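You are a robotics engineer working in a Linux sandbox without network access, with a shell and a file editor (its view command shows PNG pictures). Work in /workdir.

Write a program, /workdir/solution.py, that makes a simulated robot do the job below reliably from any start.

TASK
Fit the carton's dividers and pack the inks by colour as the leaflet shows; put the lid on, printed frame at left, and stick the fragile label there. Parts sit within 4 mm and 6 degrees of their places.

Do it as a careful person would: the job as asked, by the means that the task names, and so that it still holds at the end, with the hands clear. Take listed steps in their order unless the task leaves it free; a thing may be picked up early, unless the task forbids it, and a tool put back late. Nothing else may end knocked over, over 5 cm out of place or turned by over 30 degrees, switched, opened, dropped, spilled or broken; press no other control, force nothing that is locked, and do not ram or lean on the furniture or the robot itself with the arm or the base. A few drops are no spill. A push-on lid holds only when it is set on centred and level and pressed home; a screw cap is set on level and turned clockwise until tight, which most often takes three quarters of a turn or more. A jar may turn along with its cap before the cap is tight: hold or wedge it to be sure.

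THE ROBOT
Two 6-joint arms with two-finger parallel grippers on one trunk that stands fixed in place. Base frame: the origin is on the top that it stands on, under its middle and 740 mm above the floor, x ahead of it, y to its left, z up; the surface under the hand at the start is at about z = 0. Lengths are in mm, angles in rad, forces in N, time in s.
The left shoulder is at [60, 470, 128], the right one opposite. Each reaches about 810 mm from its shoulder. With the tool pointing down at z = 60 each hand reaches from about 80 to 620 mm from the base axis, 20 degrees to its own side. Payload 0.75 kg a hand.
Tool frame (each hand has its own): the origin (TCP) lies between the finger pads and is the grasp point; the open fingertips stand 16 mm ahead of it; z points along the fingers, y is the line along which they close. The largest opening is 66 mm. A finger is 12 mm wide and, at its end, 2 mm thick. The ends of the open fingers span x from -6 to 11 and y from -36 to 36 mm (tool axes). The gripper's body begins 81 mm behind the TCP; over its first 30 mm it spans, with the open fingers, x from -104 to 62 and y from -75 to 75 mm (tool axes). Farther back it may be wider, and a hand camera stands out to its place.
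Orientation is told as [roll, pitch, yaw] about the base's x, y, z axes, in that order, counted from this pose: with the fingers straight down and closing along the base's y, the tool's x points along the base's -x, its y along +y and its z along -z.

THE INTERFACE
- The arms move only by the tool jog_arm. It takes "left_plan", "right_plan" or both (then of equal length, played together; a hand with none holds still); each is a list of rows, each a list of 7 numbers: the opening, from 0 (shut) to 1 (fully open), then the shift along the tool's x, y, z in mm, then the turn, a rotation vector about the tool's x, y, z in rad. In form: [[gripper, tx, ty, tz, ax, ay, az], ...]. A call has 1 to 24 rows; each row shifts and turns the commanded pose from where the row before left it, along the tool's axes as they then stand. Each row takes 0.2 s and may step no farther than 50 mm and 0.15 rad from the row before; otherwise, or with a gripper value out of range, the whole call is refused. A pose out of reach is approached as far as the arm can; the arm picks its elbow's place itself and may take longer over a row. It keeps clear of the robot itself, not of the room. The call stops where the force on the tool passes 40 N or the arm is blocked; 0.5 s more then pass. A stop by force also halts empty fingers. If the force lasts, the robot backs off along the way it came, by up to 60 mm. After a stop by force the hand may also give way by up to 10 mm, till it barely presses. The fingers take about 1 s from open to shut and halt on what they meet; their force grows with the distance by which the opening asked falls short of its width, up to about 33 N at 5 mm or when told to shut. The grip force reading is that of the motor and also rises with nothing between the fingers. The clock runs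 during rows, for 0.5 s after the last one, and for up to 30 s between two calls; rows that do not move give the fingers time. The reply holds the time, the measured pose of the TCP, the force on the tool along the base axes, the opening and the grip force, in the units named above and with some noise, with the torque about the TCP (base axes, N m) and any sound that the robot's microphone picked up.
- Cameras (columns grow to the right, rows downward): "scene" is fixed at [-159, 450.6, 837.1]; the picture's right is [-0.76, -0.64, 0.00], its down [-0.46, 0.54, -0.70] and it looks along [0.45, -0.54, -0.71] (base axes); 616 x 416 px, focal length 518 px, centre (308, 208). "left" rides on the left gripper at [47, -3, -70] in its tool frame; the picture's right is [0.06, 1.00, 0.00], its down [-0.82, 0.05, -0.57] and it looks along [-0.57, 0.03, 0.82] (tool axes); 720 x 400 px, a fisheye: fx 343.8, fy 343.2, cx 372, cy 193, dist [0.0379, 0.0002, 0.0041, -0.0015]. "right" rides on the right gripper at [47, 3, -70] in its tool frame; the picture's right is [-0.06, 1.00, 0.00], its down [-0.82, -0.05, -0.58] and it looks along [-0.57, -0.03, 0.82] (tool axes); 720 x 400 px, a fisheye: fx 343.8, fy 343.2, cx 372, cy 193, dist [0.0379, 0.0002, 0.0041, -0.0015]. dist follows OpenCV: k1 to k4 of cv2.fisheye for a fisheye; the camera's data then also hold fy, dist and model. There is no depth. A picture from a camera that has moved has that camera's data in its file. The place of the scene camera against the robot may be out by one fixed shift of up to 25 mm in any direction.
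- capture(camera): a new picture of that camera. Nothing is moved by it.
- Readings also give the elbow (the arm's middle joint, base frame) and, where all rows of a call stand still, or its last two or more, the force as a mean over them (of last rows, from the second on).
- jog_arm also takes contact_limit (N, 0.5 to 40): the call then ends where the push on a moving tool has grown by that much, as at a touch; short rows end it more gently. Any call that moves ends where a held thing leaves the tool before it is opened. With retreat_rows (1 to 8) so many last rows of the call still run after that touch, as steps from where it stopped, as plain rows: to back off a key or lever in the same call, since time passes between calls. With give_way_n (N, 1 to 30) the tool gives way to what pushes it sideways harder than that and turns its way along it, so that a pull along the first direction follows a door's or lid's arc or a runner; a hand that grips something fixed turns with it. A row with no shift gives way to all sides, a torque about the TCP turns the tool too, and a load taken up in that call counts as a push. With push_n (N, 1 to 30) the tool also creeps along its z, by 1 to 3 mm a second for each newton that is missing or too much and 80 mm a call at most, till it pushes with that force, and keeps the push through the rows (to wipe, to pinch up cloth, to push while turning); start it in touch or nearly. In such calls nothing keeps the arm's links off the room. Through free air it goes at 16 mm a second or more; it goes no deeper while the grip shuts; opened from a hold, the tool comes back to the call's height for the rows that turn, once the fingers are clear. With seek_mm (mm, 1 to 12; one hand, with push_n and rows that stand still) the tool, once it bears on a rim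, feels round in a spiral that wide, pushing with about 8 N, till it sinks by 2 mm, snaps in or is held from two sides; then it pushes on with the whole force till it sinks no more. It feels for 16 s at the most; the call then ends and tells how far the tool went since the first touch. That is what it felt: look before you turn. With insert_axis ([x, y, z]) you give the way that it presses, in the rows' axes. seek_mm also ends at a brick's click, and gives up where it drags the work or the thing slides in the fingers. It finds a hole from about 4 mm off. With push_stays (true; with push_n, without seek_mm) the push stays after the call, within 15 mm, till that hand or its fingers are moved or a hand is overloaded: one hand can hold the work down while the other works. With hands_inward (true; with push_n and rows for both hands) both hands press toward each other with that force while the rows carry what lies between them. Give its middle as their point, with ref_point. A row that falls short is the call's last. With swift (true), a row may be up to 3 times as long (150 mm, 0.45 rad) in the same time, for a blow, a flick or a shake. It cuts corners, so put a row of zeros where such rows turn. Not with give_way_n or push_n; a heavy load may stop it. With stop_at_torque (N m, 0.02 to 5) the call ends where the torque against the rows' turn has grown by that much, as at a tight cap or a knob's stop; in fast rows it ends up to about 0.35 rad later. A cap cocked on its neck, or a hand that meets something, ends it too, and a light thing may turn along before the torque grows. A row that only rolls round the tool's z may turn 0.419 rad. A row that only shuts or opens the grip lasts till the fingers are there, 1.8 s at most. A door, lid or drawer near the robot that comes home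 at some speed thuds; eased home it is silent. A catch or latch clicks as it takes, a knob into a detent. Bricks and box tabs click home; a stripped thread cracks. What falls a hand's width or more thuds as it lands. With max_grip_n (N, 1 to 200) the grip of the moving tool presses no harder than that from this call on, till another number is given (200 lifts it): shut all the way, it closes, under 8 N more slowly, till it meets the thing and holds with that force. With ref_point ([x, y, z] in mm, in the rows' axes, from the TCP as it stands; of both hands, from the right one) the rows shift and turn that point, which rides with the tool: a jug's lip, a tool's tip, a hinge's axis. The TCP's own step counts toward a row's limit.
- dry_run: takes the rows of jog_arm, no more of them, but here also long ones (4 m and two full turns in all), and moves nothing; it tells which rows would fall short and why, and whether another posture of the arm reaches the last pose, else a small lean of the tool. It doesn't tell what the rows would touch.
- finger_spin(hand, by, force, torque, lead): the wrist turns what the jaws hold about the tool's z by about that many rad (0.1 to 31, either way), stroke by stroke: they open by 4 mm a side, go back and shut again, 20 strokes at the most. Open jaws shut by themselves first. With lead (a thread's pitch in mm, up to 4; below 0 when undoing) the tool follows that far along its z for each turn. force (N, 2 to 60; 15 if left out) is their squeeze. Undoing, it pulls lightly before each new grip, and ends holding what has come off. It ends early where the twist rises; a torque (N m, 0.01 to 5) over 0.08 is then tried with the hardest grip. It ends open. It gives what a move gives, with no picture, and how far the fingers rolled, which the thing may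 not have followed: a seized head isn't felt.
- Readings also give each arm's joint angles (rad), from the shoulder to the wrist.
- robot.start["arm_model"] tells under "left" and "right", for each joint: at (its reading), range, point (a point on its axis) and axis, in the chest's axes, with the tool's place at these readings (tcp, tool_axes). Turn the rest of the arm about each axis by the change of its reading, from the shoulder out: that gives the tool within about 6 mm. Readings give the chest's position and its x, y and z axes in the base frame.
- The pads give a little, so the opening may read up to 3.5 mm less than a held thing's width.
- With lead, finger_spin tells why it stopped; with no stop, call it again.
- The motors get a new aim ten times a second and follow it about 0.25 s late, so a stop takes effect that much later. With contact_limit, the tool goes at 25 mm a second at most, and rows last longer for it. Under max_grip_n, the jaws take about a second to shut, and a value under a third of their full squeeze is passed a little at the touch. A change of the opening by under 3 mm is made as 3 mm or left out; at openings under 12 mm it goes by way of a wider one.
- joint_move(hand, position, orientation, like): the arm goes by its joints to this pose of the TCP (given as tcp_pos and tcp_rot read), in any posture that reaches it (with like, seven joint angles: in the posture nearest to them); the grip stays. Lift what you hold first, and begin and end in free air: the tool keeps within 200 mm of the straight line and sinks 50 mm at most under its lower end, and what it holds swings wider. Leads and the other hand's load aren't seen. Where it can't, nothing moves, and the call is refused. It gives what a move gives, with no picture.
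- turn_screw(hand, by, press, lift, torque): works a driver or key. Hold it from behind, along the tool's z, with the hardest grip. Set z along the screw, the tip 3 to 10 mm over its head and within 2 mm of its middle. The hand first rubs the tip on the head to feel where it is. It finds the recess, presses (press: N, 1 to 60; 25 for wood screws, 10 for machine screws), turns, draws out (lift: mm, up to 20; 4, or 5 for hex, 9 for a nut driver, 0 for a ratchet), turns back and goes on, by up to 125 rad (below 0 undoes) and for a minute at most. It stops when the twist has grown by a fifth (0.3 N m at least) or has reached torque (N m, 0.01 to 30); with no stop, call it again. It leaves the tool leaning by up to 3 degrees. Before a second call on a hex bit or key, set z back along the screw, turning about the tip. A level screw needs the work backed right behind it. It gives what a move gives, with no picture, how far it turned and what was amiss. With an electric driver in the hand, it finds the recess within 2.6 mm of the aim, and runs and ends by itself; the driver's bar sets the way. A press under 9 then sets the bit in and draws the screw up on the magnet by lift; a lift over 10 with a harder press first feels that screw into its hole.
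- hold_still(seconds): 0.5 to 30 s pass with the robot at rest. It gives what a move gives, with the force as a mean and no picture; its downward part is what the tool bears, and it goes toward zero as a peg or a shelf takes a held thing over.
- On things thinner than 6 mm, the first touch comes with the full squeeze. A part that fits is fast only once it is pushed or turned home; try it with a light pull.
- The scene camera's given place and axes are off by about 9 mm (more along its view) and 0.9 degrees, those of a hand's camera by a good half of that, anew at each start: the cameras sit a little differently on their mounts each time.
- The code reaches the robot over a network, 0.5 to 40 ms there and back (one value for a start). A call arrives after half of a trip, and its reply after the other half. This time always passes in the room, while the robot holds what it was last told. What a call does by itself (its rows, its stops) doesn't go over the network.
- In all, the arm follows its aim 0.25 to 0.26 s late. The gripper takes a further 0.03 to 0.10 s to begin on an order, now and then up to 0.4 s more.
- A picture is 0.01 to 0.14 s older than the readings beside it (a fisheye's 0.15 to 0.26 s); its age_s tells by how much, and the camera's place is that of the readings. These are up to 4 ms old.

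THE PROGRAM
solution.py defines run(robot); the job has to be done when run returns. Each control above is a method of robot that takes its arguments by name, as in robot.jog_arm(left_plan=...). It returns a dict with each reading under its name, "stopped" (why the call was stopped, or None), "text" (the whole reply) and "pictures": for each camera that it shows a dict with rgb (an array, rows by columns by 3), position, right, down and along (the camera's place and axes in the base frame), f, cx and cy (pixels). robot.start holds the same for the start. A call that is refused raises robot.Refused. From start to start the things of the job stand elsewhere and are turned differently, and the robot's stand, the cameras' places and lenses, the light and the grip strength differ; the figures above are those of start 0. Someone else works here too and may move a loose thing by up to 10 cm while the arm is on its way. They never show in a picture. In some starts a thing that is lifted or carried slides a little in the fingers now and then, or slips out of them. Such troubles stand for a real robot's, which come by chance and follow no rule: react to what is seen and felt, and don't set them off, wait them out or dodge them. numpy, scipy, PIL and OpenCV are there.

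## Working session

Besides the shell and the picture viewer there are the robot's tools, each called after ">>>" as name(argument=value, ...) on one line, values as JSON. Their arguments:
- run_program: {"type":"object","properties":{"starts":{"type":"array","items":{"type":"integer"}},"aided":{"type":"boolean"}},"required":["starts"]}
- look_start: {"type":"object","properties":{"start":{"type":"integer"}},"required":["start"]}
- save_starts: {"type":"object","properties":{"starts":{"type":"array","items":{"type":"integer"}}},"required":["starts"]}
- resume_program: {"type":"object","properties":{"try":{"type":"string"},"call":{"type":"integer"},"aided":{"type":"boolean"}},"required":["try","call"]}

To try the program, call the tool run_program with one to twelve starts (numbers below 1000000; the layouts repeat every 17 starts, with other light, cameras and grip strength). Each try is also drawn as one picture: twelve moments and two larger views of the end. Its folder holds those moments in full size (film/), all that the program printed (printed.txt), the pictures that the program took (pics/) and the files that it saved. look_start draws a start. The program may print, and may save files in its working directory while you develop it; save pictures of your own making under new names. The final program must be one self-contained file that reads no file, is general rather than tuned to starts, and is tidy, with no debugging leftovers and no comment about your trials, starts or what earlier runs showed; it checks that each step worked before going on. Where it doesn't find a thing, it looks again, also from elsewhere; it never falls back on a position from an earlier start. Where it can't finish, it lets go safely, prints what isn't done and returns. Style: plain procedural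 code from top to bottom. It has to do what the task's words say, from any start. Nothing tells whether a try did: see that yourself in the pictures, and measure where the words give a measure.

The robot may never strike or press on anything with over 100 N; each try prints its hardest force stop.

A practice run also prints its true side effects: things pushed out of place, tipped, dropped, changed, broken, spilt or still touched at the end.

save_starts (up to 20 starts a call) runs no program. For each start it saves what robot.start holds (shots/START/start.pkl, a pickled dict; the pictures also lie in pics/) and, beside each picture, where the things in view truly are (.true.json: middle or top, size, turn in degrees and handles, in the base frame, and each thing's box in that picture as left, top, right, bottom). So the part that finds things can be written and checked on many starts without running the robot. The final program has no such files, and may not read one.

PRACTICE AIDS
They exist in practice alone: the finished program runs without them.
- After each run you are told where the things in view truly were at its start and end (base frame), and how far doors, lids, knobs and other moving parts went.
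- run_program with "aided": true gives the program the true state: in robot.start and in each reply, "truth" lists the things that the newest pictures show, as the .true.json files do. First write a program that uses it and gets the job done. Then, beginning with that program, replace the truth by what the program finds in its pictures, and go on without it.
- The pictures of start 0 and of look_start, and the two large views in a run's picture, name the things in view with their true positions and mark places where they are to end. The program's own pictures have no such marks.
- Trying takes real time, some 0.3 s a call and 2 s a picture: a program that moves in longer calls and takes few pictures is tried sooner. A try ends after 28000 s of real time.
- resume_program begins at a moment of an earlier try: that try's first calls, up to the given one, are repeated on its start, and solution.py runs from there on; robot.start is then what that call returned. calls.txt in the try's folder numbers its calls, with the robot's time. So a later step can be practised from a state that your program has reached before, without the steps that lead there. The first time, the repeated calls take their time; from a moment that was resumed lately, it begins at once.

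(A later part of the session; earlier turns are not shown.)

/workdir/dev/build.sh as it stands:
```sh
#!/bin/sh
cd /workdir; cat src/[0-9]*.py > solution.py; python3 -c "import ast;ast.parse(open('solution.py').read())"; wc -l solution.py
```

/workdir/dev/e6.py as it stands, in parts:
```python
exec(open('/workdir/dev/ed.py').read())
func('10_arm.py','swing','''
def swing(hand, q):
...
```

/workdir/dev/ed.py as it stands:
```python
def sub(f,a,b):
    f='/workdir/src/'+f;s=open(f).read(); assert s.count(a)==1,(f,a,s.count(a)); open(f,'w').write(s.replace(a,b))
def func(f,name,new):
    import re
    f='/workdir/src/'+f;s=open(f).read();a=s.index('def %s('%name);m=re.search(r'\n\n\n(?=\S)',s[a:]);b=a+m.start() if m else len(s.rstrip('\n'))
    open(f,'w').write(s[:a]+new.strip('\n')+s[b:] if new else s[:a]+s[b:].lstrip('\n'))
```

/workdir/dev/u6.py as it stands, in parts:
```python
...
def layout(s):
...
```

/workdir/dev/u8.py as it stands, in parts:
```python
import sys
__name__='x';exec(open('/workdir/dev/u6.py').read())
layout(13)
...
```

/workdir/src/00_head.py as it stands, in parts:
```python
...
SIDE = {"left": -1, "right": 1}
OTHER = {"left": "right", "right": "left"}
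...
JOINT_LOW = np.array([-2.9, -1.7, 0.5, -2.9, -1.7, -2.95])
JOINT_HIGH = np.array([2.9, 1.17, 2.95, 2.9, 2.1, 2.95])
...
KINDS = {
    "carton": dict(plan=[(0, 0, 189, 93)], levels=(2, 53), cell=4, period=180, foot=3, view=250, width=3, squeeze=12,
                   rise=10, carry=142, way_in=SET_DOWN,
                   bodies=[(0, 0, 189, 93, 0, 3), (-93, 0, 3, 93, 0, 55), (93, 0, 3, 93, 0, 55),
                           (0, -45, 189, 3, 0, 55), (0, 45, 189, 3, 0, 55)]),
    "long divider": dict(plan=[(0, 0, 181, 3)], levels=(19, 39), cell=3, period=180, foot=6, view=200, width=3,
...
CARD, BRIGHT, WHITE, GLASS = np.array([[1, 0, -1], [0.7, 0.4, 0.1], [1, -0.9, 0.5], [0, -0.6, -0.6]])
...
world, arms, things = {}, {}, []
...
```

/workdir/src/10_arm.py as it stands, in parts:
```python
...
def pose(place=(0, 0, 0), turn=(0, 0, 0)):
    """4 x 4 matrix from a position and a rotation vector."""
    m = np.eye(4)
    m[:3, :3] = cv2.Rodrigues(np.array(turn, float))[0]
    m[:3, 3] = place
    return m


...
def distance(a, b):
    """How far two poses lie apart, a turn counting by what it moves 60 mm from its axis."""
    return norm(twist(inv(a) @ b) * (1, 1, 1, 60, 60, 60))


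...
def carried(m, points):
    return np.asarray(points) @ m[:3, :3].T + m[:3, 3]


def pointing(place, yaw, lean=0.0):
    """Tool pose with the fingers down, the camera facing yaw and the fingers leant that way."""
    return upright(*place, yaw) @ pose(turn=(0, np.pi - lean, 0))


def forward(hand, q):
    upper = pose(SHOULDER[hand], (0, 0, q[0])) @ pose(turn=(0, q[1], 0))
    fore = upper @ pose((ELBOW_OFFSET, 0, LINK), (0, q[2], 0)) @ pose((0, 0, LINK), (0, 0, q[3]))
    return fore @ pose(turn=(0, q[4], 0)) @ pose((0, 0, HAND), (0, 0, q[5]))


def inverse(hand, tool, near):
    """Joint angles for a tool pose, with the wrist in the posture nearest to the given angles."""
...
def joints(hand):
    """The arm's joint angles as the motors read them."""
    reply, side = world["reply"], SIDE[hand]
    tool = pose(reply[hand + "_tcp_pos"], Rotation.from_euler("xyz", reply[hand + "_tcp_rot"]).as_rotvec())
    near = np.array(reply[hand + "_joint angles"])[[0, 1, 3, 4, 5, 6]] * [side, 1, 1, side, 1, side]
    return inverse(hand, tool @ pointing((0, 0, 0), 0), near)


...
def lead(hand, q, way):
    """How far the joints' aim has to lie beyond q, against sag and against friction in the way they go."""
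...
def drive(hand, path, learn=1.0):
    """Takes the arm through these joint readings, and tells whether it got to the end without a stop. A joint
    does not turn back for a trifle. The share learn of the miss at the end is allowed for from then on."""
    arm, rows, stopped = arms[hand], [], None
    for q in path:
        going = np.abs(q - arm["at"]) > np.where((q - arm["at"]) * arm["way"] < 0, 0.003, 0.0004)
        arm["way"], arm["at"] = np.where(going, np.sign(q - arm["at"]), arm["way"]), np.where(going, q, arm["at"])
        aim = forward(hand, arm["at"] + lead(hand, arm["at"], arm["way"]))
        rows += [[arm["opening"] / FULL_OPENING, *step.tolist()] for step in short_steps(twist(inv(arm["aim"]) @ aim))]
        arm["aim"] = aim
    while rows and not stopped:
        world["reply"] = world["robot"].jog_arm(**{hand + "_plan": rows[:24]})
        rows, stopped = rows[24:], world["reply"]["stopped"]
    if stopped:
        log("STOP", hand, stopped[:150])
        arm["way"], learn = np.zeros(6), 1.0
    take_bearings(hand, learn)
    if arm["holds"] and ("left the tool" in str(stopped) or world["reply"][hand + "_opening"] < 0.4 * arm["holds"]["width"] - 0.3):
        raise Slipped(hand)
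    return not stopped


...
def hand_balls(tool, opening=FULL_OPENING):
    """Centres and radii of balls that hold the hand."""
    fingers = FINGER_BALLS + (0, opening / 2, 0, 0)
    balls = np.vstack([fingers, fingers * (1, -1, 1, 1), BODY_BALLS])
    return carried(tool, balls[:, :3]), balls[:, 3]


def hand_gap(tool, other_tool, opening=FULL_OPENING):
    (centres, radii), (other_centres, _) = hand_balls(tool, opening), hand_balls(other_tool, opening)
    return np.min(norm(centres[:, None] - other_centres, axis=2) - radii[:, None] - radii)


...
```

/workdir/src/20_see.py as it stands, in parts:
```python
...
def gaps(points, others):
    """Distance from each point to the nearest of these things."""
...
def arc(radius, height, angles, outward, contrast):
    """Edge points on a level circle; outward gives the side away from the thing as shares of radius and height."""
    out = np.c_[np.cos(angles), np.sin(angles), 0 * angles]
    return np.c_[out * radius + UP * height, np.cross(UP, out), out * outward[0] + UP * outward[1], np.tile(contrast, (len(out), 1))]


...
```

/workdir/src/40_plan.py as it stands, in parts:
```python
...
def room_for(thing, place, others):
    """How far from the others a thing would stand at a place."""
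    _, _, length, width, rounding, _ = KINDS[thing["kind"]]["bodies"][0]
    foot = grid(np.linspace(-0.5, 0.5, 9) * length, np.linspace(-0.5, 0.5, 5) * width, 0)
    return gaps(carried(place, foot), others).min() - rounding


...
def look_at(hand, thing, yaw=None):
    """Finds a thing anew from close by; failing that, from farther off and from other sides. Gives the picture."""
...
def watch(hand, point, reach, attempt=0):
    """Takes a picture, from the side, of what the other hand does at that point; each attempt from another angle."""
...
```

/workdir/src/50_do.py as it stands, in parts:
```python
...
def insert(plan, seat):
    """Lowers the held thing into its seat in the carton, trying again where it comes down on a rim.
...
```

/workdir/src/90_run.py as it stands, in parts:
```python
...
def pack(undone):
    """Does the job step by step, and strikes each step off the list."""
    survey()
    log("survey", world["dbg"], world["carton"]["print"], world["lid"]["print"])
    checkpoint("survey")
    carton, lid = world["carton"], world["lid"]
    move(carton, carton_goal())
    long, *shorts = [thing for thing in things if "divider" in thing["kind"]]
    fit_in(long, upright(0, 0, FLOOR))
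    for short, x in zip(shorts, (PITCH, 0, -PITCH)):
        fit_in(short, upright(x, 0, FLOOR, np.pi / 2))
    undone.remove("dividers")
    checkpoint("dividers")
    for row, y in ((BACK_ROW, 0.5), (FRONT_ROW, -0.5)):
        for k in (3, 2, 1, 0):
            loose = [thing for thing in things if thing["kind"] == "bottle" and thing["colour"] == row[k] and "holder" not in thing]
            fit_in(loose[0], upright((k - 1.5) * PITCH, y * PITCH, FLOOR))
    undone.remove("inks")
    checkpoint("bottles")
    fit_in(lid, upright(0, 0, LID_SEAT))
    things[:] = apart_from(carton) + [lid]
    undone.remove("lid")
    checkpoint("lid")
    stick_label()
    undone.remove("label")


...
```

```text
    elif close_on(plan):
         ~~~~~~~~^^^^^^
  File "solution.py", line 1032, in close_on
    if not (travel(hand, ready, kind["carry"] if thing["kind"] == "label" else 130) and is_still_there(hand, thing)):
            ~~~~~~^^^^^^^^^^^^^^^^^^^^^^^^^^^^^^^^^^^^^^^^^^^^^^^^^^^^^^^^^^^^^^^^^
  File "solution.py", line 362, in travel
    tools = [true_tool(hand, q, arms[hand]["errors"]) for q in route(hand, target, height)]
                                                               ~~~~~^^^^^^^^^^^^^^^^^^^^^^
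  File "solution.py", line 342, in route
    return up[1:] + list(np.clip(across[1:-1], JOINT_LOW, JOINT_HIGH)) + down[::-1]
                         ~~~~~~~^^^^^^^^^^^^^^^^^^^^^^^^^^^^^^^^^^^^^
ValueError: operands could not be broadcast together with shapes (0,) (6,) (6,)

start 39: the program crashed; ended at 198 s after 108 calls; force stops 0; side effects: none; picture: runs/030_start39/film.png
truly, at the start (base frame, mm): shallow carton middle [285.0, -36.0, 31.0], turned -94.0 degrees; long divider middle [372.0, 135.0, 29.0], turned -90.0 degrees; short divider middle [334.0, 135.0, 29.0], turned -90.0 degrees; short divider middle [296.0, 135.0, 29.0], turned -90.0 degrees; short divider middle [258.0, 135.0, 29.0], turned -90.0 degrees; red ink bottle middle [320.0, -397.0, 39.0], turned 129.0 degrees; yellow ink bottle middle [228.0, -474.0, 39.0], turned -99.0 degrees; green ink bottle middle [173.0, -291.0, 39.0], turned 1.0 degrees; blue ink bottle middle [152.0, -125.0, 39.0], turned -22.0 degrees; green ink bottle middle [392.0, -420.0, 39.0], turned -50.0 degrees; blue ink bottle middle [474.0, -439.0, 39.0], turned 38.0 degrees; red ink bottle middle [470.0, -537.0, 39.0], turned 118.0 degrees; yellow ink bottle middle [436.0, -196.0, 39.0], turned 171.0 degrees; carton lid middle [543.0, 135.0, 38.0], turned 158.0 degrees; fragile label middle [428.0, -74.0, 75.0], turned -89.0 degrees; foam corner middle [415.0, 463.0, 15.0], turned -90.0 degrees
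truly, at the end (base frame, mm): shallow carton middle [268.0, -120.0, 31.0], turned -90.0 degrees; long divider middle [268.0, -121.0, 30.0], turned -90.0 degrees; short divider middle [334.0, 135.0, 29.0], turned -90.0 degrees; short divider middle [296.0, 135.0, 29.0], turned -90.0 degrees; short divider middle [258.0, 135.0, 29.0], turned -90.0 degrees; red ink bottle middle [320.0, -397.0, 39.0], turned 129.0 degrees; yellow ink bottle middle [228.0, -474.0, 39.0], turned -99.0 degrees; green ink bottle middle [173.0, -291.0, 39.0], turned 1.0 degrees; blue ink bottle middle [152.0, -125.0, 39.0], turned -22.0 degrees; green ink bottle middle [392.0, -420.0, 39.0], turned -50.0 degrees; blue ink bottle middle [474.0, -439.0, 39.0], turned 38.0 degrees; red ink bottle middle [470.0, -537.0, 39.0], turned 118.0 degrees; yellow ink bottle middle [436.0, -196.0, 39.0], turned 171.0 degrees; carton lid middle [543.0, 135.0, 38.0], turned 158.0 degrees; fragile label middle [428.0, -74.0, 75.0], turned -89.0 degrees; label feeder middle [474.0, -73.0, 38.0], turned -89.0 degrees
Traceback (most recent call last):
  File "solution.py", line 1397, in run
    pack(undone)
    ~~~~^^^^^^^^
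  File "solution.py", line 1358, in pack
    fit_in(short, upright(x, 0, FLOOR, np.pi / 2))
    ~~~~~~^^^^^^^^^^^^^^^^^^^^^^^^^^^^^^^^^^^^^^^^
  File "solution.py", line 1252, in fit_in
    plan = take(thing, carton["pose"] @ seat)
  File "solution.py", line 1063, in take
    elif close_on(plan):
         ~~~~~~~~^^^^^^
  File "solution.py", line 1032, in close_on
    if not (travel(hand, ready, kind["carry"] if thing["kind"] == "label" else 130) and is_still_there(hand, thing)):
            ~~~~~~^^^^^^^^^^^^^^^^^^^^^^^^^^^^^^^^^^^^^^^^^^^^^^^^^^^^^^^^^^^^^^^^^
  File "solution.py", line 362, in travel
    tools = [true_tool(hand, q, arms[hand]["errors"]) for q in route(hand, target, height)]
                                                               ~~~~~^^^^^^^^^^^^^^^^^^^^^^
  File "solution.py", line 342, in route
    return up[1:] + list(np.clip(across[1:-1], JOINT_LOW, JOINT_HIGH)) + down[::-1]
                         ~~~~~~~^^^^^^^^^^^^^^^^^^^^^^^^^^^^^^^^^^^^^
ValueError: operands could not be broadcast together with shapes (0,) (6,) (6,)

start 40: the program crashed; ended at 187 s after 101 calls; force stops 0; side effects: none; picture: runs/030_start40/film.png
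truly, at the start (base frame, mm): shallow carton middle [303.0, 29.0, 31.0], turned -89.0 degrees; long divider middle [372.0, 285.0, 29.0], turned -90.0 degrees; short divider middle [334.0, 285.0, 29.0], turned -90.0 degrees; short divider middle [296.0, 285.0, 29.0], turned -90.0 degrees; short divider middle [258.0, 285.0, 29.0], turned -90.0 degrees; red ink bottle middle [99.0, -68.0, 39.0], turned 129.0 degrees; yellow ink bottle middle [335.0, -409.0, 39.0], turned -72.0 degrees; green ink bottle middle [125.0, -341.0, 39.0], turned 16.0 degrees; blue ink bottle middle [154.0, -150.0, 39.0], turned 163.0 degrees; green ink bottle middle [290.0, -185.0, 39.0], turned 127.0 degrees; blue ink bottle middle [477.0, -235.0, 39.0], turned 21.0 degrees; red ink bottle middle [179.0, -89.0, 39.0], turned 7.0 degrees; yellow ink bottle middle [372.0, -202.0, 39.0], turned 105.0 degrees; carton lid middle [467.0, 272.0, 38.0], turned -87.0 degrees; fragile label middle [430.0, -6.0, 75.0], turned -86.0 degrees; label feeder middle [476.0, -2.0, 38.0], turned -86.0 degrees
truly, at the end (base frame, mm): shallow carton middle [263.0, 57.0, 31.0], turned -89.0 degrees; long divider middle [263.0, 56.0, 30.0], turned -89.0 degrees; short divider middle [334.0, 285.0, 29.0], turned -90.0 degrees; short divider middle [296.0, 285.0, 29.0], turned -90.0 degrees; short divider middle [258.0, 285.0, 29.0], turned -90.0 degrees; red ink bottle middle [99.0, -68.0, 39.0], turned 129.0 degrees; yellow ink bottle middle [335.0, -409.0, 39.0], turned -72.0 degrees; green ink bottle middle [125.0, -341.0, 39.0], turned 16.0 degrees; blue ink bottle middle [154.0, -150.0, 39.0], turned 163.0 degrees; green ink bottle middle [290.0, -185.0, 39.0], turned 127.0 degrees; blue ink bottle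 middle [477.0, -235.0, 39.0], turned 21.0 degrees; red ink bottle middle [179.0, -89.0, 39.0], turned 7.0 degrees; yellow ink bottle middle [372.0, -202.0, 39.0], turned 105.0 degrees; carton lid middle [467.0, 272.0, 38.0], turned -87.0 degrees; fragile label middle [430.0, -6.0, 75.0], turned -86.0 degrees; desk clock middle [295.0, 522.0, 38.0], turned -180.0 degrees
Traceback (most recent call last):
  File "solution.py", line 1397, in run
    pack(undone)
    ~~~~^^^^^^^^
  File "solution.py", line 1358, in pack
    fit_in(short, upright(x, 0, FLOOR, np.pi / 2))
    ~~~~~~^^^^^^^^^^^^^^^^^^^^^^^^^^^^^^^^^^^^^^^^
  File "solution.py", line 1252, in fit_in
    plan = take(thing, carton["pose"] @ seat)
  File "solution.py", line 1063, in take
    elif close_on(plan):
         ~~~~~~~~^^^^^^
  File "solution.py", line 1032, in close_on
    if not (travel(hand, ready, kind["carry"] if thing["kind"] == "label" else 130) and is_still_there(hand, thing)):
            ~~~~~~^^^^^^^^^^^^^^^^^^^^^^^^^^^^^^^^^^^^^^^^^^^^^^^^^^^^^^^^^^^^^^^^^
  File "solution.py", line 362, in travel
    tools = [true_tool(hand, q, arms[hand]["errors"]) for q in route(hand, target, height)]
                                                               ~~~~~^^^^^^^^^^^^^^^^^^^^^^
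  File "solution.py", line 342, in route
    return up[1:] + list(np.clip(across[1:-1], JOINT_LOW, JOINT_HIGH)) + down[::-1]
                         ~~~~~~~^^^^^^^^^^^^^^^^^^^^^^^^^^^^^^^^^^^^^
ValueError: operands could not be broadcast together with shapes (0,) (6,) (6,)

start 42: the program crashed; ended at 233 s after 130 calls; force stops 0; side effects: none; picture: runs/030_start42/film.png
truly, at the start (base frame, mm): shallow carton middle [303.0, 21.0, 31.0], turned -93.0 degrees; long divider middle [372.0, 285.0, 29.0], turned -90.0 degrees; short divider middle [334.0, 285.0, 29.0], turned -90.0 degrees; short divider middle [296.0, 285.0, 29.0], turned -90.0 degrees; short divider middle [258.0, 285.0, 29.0], turned -90.0 degrees; red ink bottle middle [427.0, -387.0, 39.0], turned 113.0 degrees; yellow ink bottle middle [421.0, -217.0, 39.0], turned -74.0 degrees; green ink bottle middle [448.0, -101.0, 39.0], turned -96.0 degrees; blue ink bottle middle [262.0, -225.0, 39.0], turned -86.0 degrees; green ink bottle middle [181.0, -46.0, 39.0], turned -97.0 degrees; blue ink bottle middle [249.0, -153.0, 39.0], turned -123.0 degrees; red ink bottle middle [379.0, -149.0, 39.0], turned -81.0 degrees; yellow ink bottle middle [285.0, -294.0, 39.0], turned 75.0 degrees; carton lid middle [466.0, 303.0, 38.0], turned -98.0 degrees; fragile label middle [415.0, 12.0, 75.0], turned -92.0 degrees; label feeder middle [461.0, 10.0, 38.0], turned -92.0 degrees
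truly, at the end (base frame, mm): shallow carton middle [268.0, -18.0, 31.0], turned -90.0 degrees; long divider middle [268.0, -18.0, 30.0], turned -90.0 degrees; short divider middle [269.0, -62.0, 30.0], turned 0.0 degrees; short divider middle [296.0, 285.0, 29.0], turned -90.0 degrees; short divider middle [258.0, 285.0, 29.0], turned -90.0 degrees; red ink bottle middle [427.0, -387.0, 39.0], turned 113.0 degrees; yellow ink bottle middle [421.0, -217.0, 39.0], turned -74.0 degrees; green ink bottle middle [448.0, -101.0, 39.0], turned -96.0 degrees; blue ink bottle middle [262.0, -225.0, 39.0], turned -86.0 degrees; green ink bottle middle [181.0, -46.0, 39.0], turned -97.0 degrees; blue ink bottle middle [249.0, -153.0, 39.0], turned -123.0 degrees; red ink bottle middle [379.0, -149.0, 39.0], turned -81.0 degrees; yellow ink bottle middle [285.0, -294.0, 39.0], turned 75.0 degrees; carton lid middle [466.0, 303.0, 38.0], turned -98.0 degrees; fragile label middle [415.0, 12.0, 75.0], turned -92.0 degrees; desk clock middle [295.0, 522.0, 38.0], turned -180.0 degrees
Traceback (most recent call last):
  File "solution.py", line 1397, in run
    pack(undone)
    ~~~~^^^^^^^^
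  File "solution.py", line 1358, in pack
    fit_in(short, upright(x, 0, FLOOR, np.pi / 2))
    ~~~~~~^^^^^^^^^^^^^^^^^^^^^^^^^^^^^^^^^^^^^^^^
  File "solution.py", line 1252, in fit_in
    plan = take(thing, carton["pose"] @ seat)
  File "solution.py", line 1063, in take
    elif close_on(plan):
         ~~~~~~~~^^^^^^
  File "solution.py", line 1032, in close_on
    if not (travel(hand, ready, kind["carry"] if thing["kind"] == "label" else 130) and is_still_there(hand, thing)):
            ~~~~~~^^^^^^^^^^^^^^^^^^^^^^^^^^^^^^^^^^^^^^^^^^^^^^^^^^^^^^^^^^^^^^^^^
  File "solution.py", line 362, in travel
    tools = [true_tool(hand, q, arms[hand]["errors"]) for q in route(hand, target, height)]
                                                               ~~~~~^^^^^^^^^^^^^^^^^^^^^^
  File "solution.py", line 342, in route
    return up[1:] + list(np.clip(across[1:-1], JOINT_LOW, JOINT_HIGH)) + down[::-1]
                         ~~~~~~~^^^^^^^^^^^^^^^^^^^^^^^^^^^^^^^^^^^^^
ValueError: operands could not be broadcast together with shapes (0,) (6,) (6,)

start 47: the program crashed; ended at 200 s after 108 calls; force stops 0; side effects: none; picture: runs/030_start47/film.png
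truly, at the start (base frame, mm): shallow carton middle [343.0, -127.0, 31.0], turned 92.0 degrees; long divider middle [372.0, 135.0, 29.0], turned -90.0 degrees; short divider middle [334.0, 135.0, 29.0], turned -90.0 degrees; short divider middle [296.0, 135.0, 29.0], turned -90.0 degrees; short divider middle [258.0, 135.0, 29.0], turned -90.0 degrees; red ink bottle middle [258.0, -385.0, 39.0], turned 129.0 degrees; yellow ink bottle middle [174.0, -323.0, 39.0], turned 137.0 degrees; green ink bottle middle [102.0, -345.0, 39.0], turned 96.0 degrees; blue ink bottle middle [362.0, -389.0, 39.0], turned -156.0 degrees; green ink bottle middle [251.0, -552.0, 39.0], turned -77.0 degrees; blue ink bottle middle [481.0, -381.0, 39.0], turned -168.0 degrees; red ink bottle middle [450.0, -120.0, 39.0], turned 35.0 degrees; yellow ink bottle middle [157.0, -96.0, 39.0], turned 80.0 degrees; carton lid middle [569.0, 191.0, 38.0], turned -165.0 degrees; fragile label middle [443.0, -251.0, 75.0], turned -87.0 degrees; foam corner middle [415.0, 463.0, 15.0], turned -90.0 degrees
truly, at the end (base frame, mm): shallow carton middle [278.0, -35.0, 31.0], turned -90.0 degrees; long divider middle [278.0, -36.0, 30.0], turned -90.0 degrees; short divider middle [334.0, 135.0, 29.0], turned -90.0 degrees; short divider middle [296.0, 135.0, 29.0], turned -90.0 degrees; short divider middle [258.0, 135.0, 29.0], turned -90.0 degrees; red ink bottle middle [258.0, -385.0, 39.0], turned 129.0 degrees; yellow ink bottle middle [174.0, -323.0, 39.0], turned 137.0 degrees; green ink bottle middle [102.0, -345.0, 39.0], turned 96.0 degrees; blue ink bottle middle [362.0, -389.0, 39.0], turned -156.0 degrees; green ink bottle middle [251.0, -552.0, 39.0], turned -77.0 degrees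; blue ink bottle middle [481.0, -381.0, 39.0], turned -168.0 degrees; red ink bottle middle [450.0, -120.0, 39.0], turned 35.0 degrees; yellow ink bottle middle [157.0, -96.0, 39.0], turned 80.0 degrees; carton lid middle [569.0, 191.0, 38.0], turned -165.0 degrees; fragile label middle [443.0, -251.0, 75.0], turned -87.0 degrees; desk clock middle [295.0, 372.0, 38.0], turned -180.0 degrees
Traceback (most recent call last):
  File "solution.py", line 1397, in run
    pack(undone)
    ~~~~^^^^^^^^
  File "solution.py", line 1358, in pack
    fit_in(short, upright(x, 0, FLOOR, np.pi / 2))
    ~~~~~~^^^^^^^^^^^^^^^^^^^^^^^^^^^^^^^^^^^^^^^^
  File "solution.py", line 1252, in fit_in
    plan = take(thing, carton["pose"] @ seat)
  File "solution.py", line 1063, in take
    elif close_on(plan):
         ~~~~~~~~^^^^^^
  File "solution.py", line 1032, in close_on
    if not (travel(hand, ready, kind["carry"] if thing["kind"] == "label" else 130) and is_still_there(hand, thing)):
            ~~~~~~^^^^^^^^^^^^^^^^^^^^^^^^^^^^^^^^^^^^^^^^^^^^^^^^^^^^^^^^^^^^^^^^^
  File "solution.py", line 362, in travel
    tools = [true_tool(hand, q, arms[hand]["errors"]) for q in route(hand, target, height)]
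                                                               ~~~~~^^^^^^^^^^^^^^^^^^^^^^
  File "solution.py", line 342, in route
    return up[1:] + list(np.clip(across[1:-1], JOINT_LOW, JOINT_HIGH)) + down[::-1]
                         ~~~~~~~^^^^^^^^^^^^^^^^^^^^^^^^^^^^^^^^^^^^^
ValueError: operands could not be broadcast together with shapes (0,) (6,) (6,)

start 50: the program crashed; ended at 192 s after 102 calls; force stops 0; side effects: none; picture: runs/030_start50/film.png
truly, at the start (base frame, mm): shallow carton middle [269.0, -1.0, 31.0], turned 37.0 degrees; long divider middle [322.0, 235.0, 29.0], turned -90.0 degrees; short divider middle [284.0, 235.0, 29.0], turned -90.0 degrees; short divider middle [246.0, 235.0, 29.0], turned -90.0 degrees; short divider middle [208.0, 235.0, 29.0], turned -90.0 degrees; red ink bottle middle [300.0, -342.0, 39.0], turned -23.0 degrees; yellow ink bottle middle [120.0, -109.0, 39.0], turned 90.0 degrees; green ink bottle middle [171.0, -198.0, 39.0], turned -52.0 degrees; blue ink bottle middle [305.0, -245.0, 39.0], turned -125.0 degrees; green ink bottle middle [403.0, -309.0, 39.0], turned 173.0 degrees; blue ink bottle middle [463.0, -176.0, 39.0], turned -64.0 degrees; red ink bottle middle [105.0, 13.0, 39.0], turned -122.0 degrees; yellow ink bottle middle [218.0, -348.0, 39.0], turned 15.0 degrees; carton lid middle [470.0, 283.0, 38.0], turned 11.0 degrees; fragile label middle [400.0, -40.0, 75.0], turned -90.0 degrees; label feeder middle [446.0, -40.0, 38.0], turned -90.0 degrees
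truly, at the end (base frame, mm): shallow carton middle [238.0, 40.0, 31.0], turned -90.0 degrees; long divider middle [237.0, 40.0, 30.0], turned -90.0 degrees; short divider middle [284.0, 235.0, 29.0], turned -90.0 degrees; short divider middle [246.0, 235.0, 29.0], turned -90.0 degrees; short divider middle [208.0, 235.0, 29.0], turned -90.0 degrees; red ink bottle middle [300.0, -342.0, 39.0], turned -23.0 degrees; yellow ink bottle middle [120.0, -109.0, 39.0], turned 90.0 degrees; green ink bottle middle [171.0, -198.0, 39.0], turned -52.0 degrees; blue ink bottle middle [305.0, -245.0, 39.0], turned -125.0 degrees; green ink bottle middle [403.0, -309.0, 39.0], turned 173.0 degrees; blue ink bottle middle [463.0, -176.0, 39.0], turned -64.0 degrees; red ink bottle middle [105.0, 13.0, 39.0], turned -122.0 degrees; yellow ink bottle middle [218.0, -348.0, 39.0], turned 15.0 degrees; carton lid middle [470.0, 283.0, 38.0], turned 11.0 degrees; fragile label middle [400.0, -40.0, 75.0], turned -90.0 degrees; desk clock middle [245.0, 472.0, 38.0], turned -180.0 degrees
Traceback (most recent call last):
  File "solution.py", line 1397, in run
    pack(undone)
    ~~~~^^^^^^^^
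  File "solution.py", line 1358, in pack
    fit_in(short, upright(x, 0, FLOOR, np.pi / 2))
    ~~~~~~^^^^^^^^^^^^^^^^^^^^^^^^^^^^^^^^^^^^^^^^
  File "solution.py", line 1252, in fit_in
    plan = take(thing, carton["pose"] @ seat)
  File "solution.py", line 1063, in take
    elif close_on(plan):
         ~~~~~~~~^^^^^^
  File "solution.py", line 1032, in close_on
    if not (travel(hand, ready, kind["carry"] if thing["kind"] == "label" else 130) and is_still_there(hand, thing)):
            ~~~~~~^^^^^^^^^^^^^^^^^^^^^^^^^^^^^^^^^^^^^^^^^^^^^^^^^^^^^^^^^^^^^^^^^
  File "solution.py", line 362, in travel
    tools = [true_tool(hand, q, arms[hand]["errors"]) for q in route(hand, target, height)]
                                                               ~~~~~^^^^^^^^^^^^^^^^^^^^^^
  File "solution.py", line 342, in route
    return up[1:] + list(np.clip(across[1:-1], JOINT_LOW, JOINT_HIGH)) + down[::-1]
                         ~~~~~~~^^^^^^^^^^^^^^^^^^^^^^^^^^^^^^^^^^^^^
ValueError: operands could not be broadcast together with shapes (0,) (6,) (6,)
```

```bash
cd /workdir && cat > dev/e7.py <<'E'
exec(open('/workdir/dev/ed.py').read())
sub('10_arm.py','list(np.clip(across[1:-1], JOINT_LOW, JOINT_HIGH))','[np.clip(q, JOINT_LOW, JOINT_HIGH) for q in across[1:-1]]')
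open('/workdir/src/95_dev.py','a').write('''
real_run = run
def run(robot):
    import traceback
    try:
        real_run(robot)
    except Exception as e:
        log("STUCK crash", repr(e)[:200]); log(traceback.format_exc()); print("CRASH", repr(e)[:80])
''')
E
python3 dev/e7.py; sh dev/build.sh
cat > dev/mock.py <<'E'
"""Kinematic mock: runs the real program logic with perfect vision, reports near misses of hands / held things."""
import sys
ARG=sys.argv[1:]
__name__='x';exec(open('/workdir/dev/u6.py').read());exec(open('/workdir/src/90_run.py').read())
LOG=[]
def log(*a):
    if str(a[0]).strip()[:4] in('NOTE','STUC','RETA','MOVE','BLOC','STOP'): LOG.append(' '.join(str(x) for x in a)[:70])
keep=probe=dump=checkpoint=truth_dump=dev_start=lambda *a:None
class Mock:
    class Refused(Exception): pass
    def __init__(s):
        s.q={h:np.array([0,-.05,1.45,0,1.77,0]) for h in SIDE};s.aim={h:forward(h,s.q[h]) for h in SIDE};s.op={h:66. for h in SIDE};s.t=0;s.near={}
        s.start=s.reply()
    def reply(s):
        r=dict(stopped=None,text='',clock=s.t)
        for h,side in SIDE.items():
            T=forward(h,s.q[h])@pointing((0,0,0),0)
            r.update({h+'_tcp_pos':T[:3,3],h+'_tcp_rot':Rotation.from_matrix(T[:3,:3]).as_euler('xyz'),h+'_opening':s.op[h],h+'_joint angles':np.insert(s.q[h]*[side,1,1,side,1,side],2,0)})
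        return r
    def note(s,k,v):
        if v<s.near.get(k,(99,))[0]: s.near[k]=(v,s.t,[f.name for f in __import__('traceback').extract_stack() if f.name in('look_at','watch','close_on','bring','lower','park','let_go','stick_label','take')][-1:])
    def check(s,h):
        T=forward(h,s.q[h]);p=arms[h]['holds'];c,r=hand_balls(T,s.op[h])
        for o in things:
            if o['kind'] not in KINDS or (p and o is p['thing']) or o is world.get('busy'): continue
            s.note(h[0]+' hand/'+o.get('name',o['kind'])[:12],np.min(gaps(c,[o])-r))
            if p and o['kind'] in('bottle','feeder','trunk','lid') and 'holder' not in o or p and o['kind']=='feeder' and p['thing']['kind']!='label':
                s.note(p['thing']['kind']+'/'+o['kind'],room_for(p['thing'],T@p['held'],[o]) if p['thing']['kind']!='bottle' else gaps(carried(T@p['held'],arc(19,0,np.arange(8)*.785,(1,0),CARD)[:,:3]),[o]).min()-.01)
        s.note('hands',hand_gap(T,forward(OTHER[h],s.q[OTHER[h]]),30))
        s.note('leaflet',np.min(600+.4*c[:,2]-c[:,0]-r+np.maximum(c[:,2]-r-260,0)*9))
    def jog_arm(s,left_plan=None,right_plan=None,**o):
        h,rows=('left',left_plan) if left_plan else('right',right_plan)
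        assert 1<=len(rows)<=24
        for row in rows:
            assert norm(row[1:4])<=50 and norm(row[4:])<=.15 and 0<=row[0]<=1,row
            s.aim[h]=s.aim[h]@pose(row[1:4],row[4:]);q=inverse(h,s.aim[h],s.q[h]);s.t+=.2
            if np.any(q<JOINT_LOW-.2)|np.any(q>JOINT_HIGH+.13) or distance(forward(h,q),s.aim[h])>3: LOG.append('LIMIT %s %s'%(h,q.round(1)));s.aim[h]=forward(h,s.q[h]);break
            s.q[h]=q-lead(h,q,arms[h]['way']);p=arms[h]['holds']
            s.op[h]=row[0]*66 if row[0] else KINDS[p['thing']['kind']]['width'] if p else KINDS[world['busy']['kind']]['width'] if o else s.op[h] if s.op[h]<24 else 0
            s.check(h)
        s.t+=.5
        return s.reply()
    def joint_move(s,hand,position,orientation,like):
        side=SIDE[hand];s.q[hand]=np.array(like)[[0,1,3,4,5,6]]*[side,1,1,side,1,side];s.aim[hand]=forward(hand,s.q[hand]+lead(hand,s.q[hand],np.sign(s.q[hand]-arms[hand]['at'])));return s.reply()
def capture(hand): return dict(hand=hand,q=joints(hand))
develop=lambda s:s
refresh=lambda *a:True
def is_still_there(hand,thing):
    world['busy']=thing
    if thing['kind']=='label': watch(OTHER[hand],thing['pose'][:3,3],220)
    return True
measure_held=measure_label=lambda *a:None
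def is_seated(hand,thing,base): look_at(hand,base);return True
def trial(s,stir=None):
    layout(s);LOG.clear()
    for t in things:
        if t['kind']=='carton': t['seen by']='left'
    L=[t for t in things if 'divider' in t['kind']];things[:]=[t for t in things if 'divider' not in t['kind']]+sorted(L,key=lambda t:-t['pose'][0,3])
    if stir: stir()
    global survey
    survey=lambda:world.update(dbg=0) or world['carton'].update(print=0) or world['lid'].update(print=0)
    m=Mock();run(m)
    print(s,'%.0fs'%m.t,LOG[:6],' '.join('[%s %.0f@%.0f %s]'%(k,v[0],v[1],''.join(v[2])) for k,v in m.near.items() if v[0]<(0 if 'hand/' in k else 6) and not any(x in k for x in('hand/short','hand/long','hand/shallow','hand/fragile','hand/rack'))))
if ARG and ARG[0]!='lib':
    for s in ARG: trial(int(s))
E
time python3 dev/mock.py 5 13 0 1 2>&1 | tail -12 | cut -c1-600
```

```text
1460 solution.py
Traceback (most recent call last):
  File "/workdir/dev/mock.py", line 4, in <module>
    __name__='x';exec(open('/workdir/dev/u6.py').read());exec(open('/workdir/src/90_run.py').read())
                 ~~~~^^^^^^^^^^^^^^^^^^^^^^^^^^^^^^^^^^^
  File "<string>", line 2, in <module>
  File "<string>", line 52, in <module>
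NameError: name 'run' is not defined
real	0m0.652s
user	0m0.623s
sys	0m0.116s
```

```bash
cd /workdir && sed -i 's/^real_run = run$/real_run = globals().get("run")/' src/95_dev.py && sh dev/build.sh && time python3 dev/mock.py 5 13 0 1 2>&1 | tail -12 | cut -c1-600
```

```text
1460 solution.py
5 696s ['MOVED carton lid [543. 136.] [440. 200.]'] [l hand/carton lid -1@624 stick_label] [hands -7@623 stick_label] [r hand/carton lid -7@640 stick_label]
13 704s ['MOVED carton lid [569. 191.] [440. 200.]'] [l hand/carton lid -7@647 stick_label] [hands -8@633 stick_label] [r hand/carton lid -1@634 stick_label]
0 669s [] [l hand/carton lid -7@614 stick_label] [hands -8@600 stick_label] [r hand/carton lid -1@601 stick_label]
1 644s [] [l hand/carton lid -1@574 stick_label] [hands 1@583 park] [lid/feeder 4@512 bring] [r hand/carton lid -14@611 stick_label]
real	0m56.117s
user	0m56.183s
sys	0m0.069s
```

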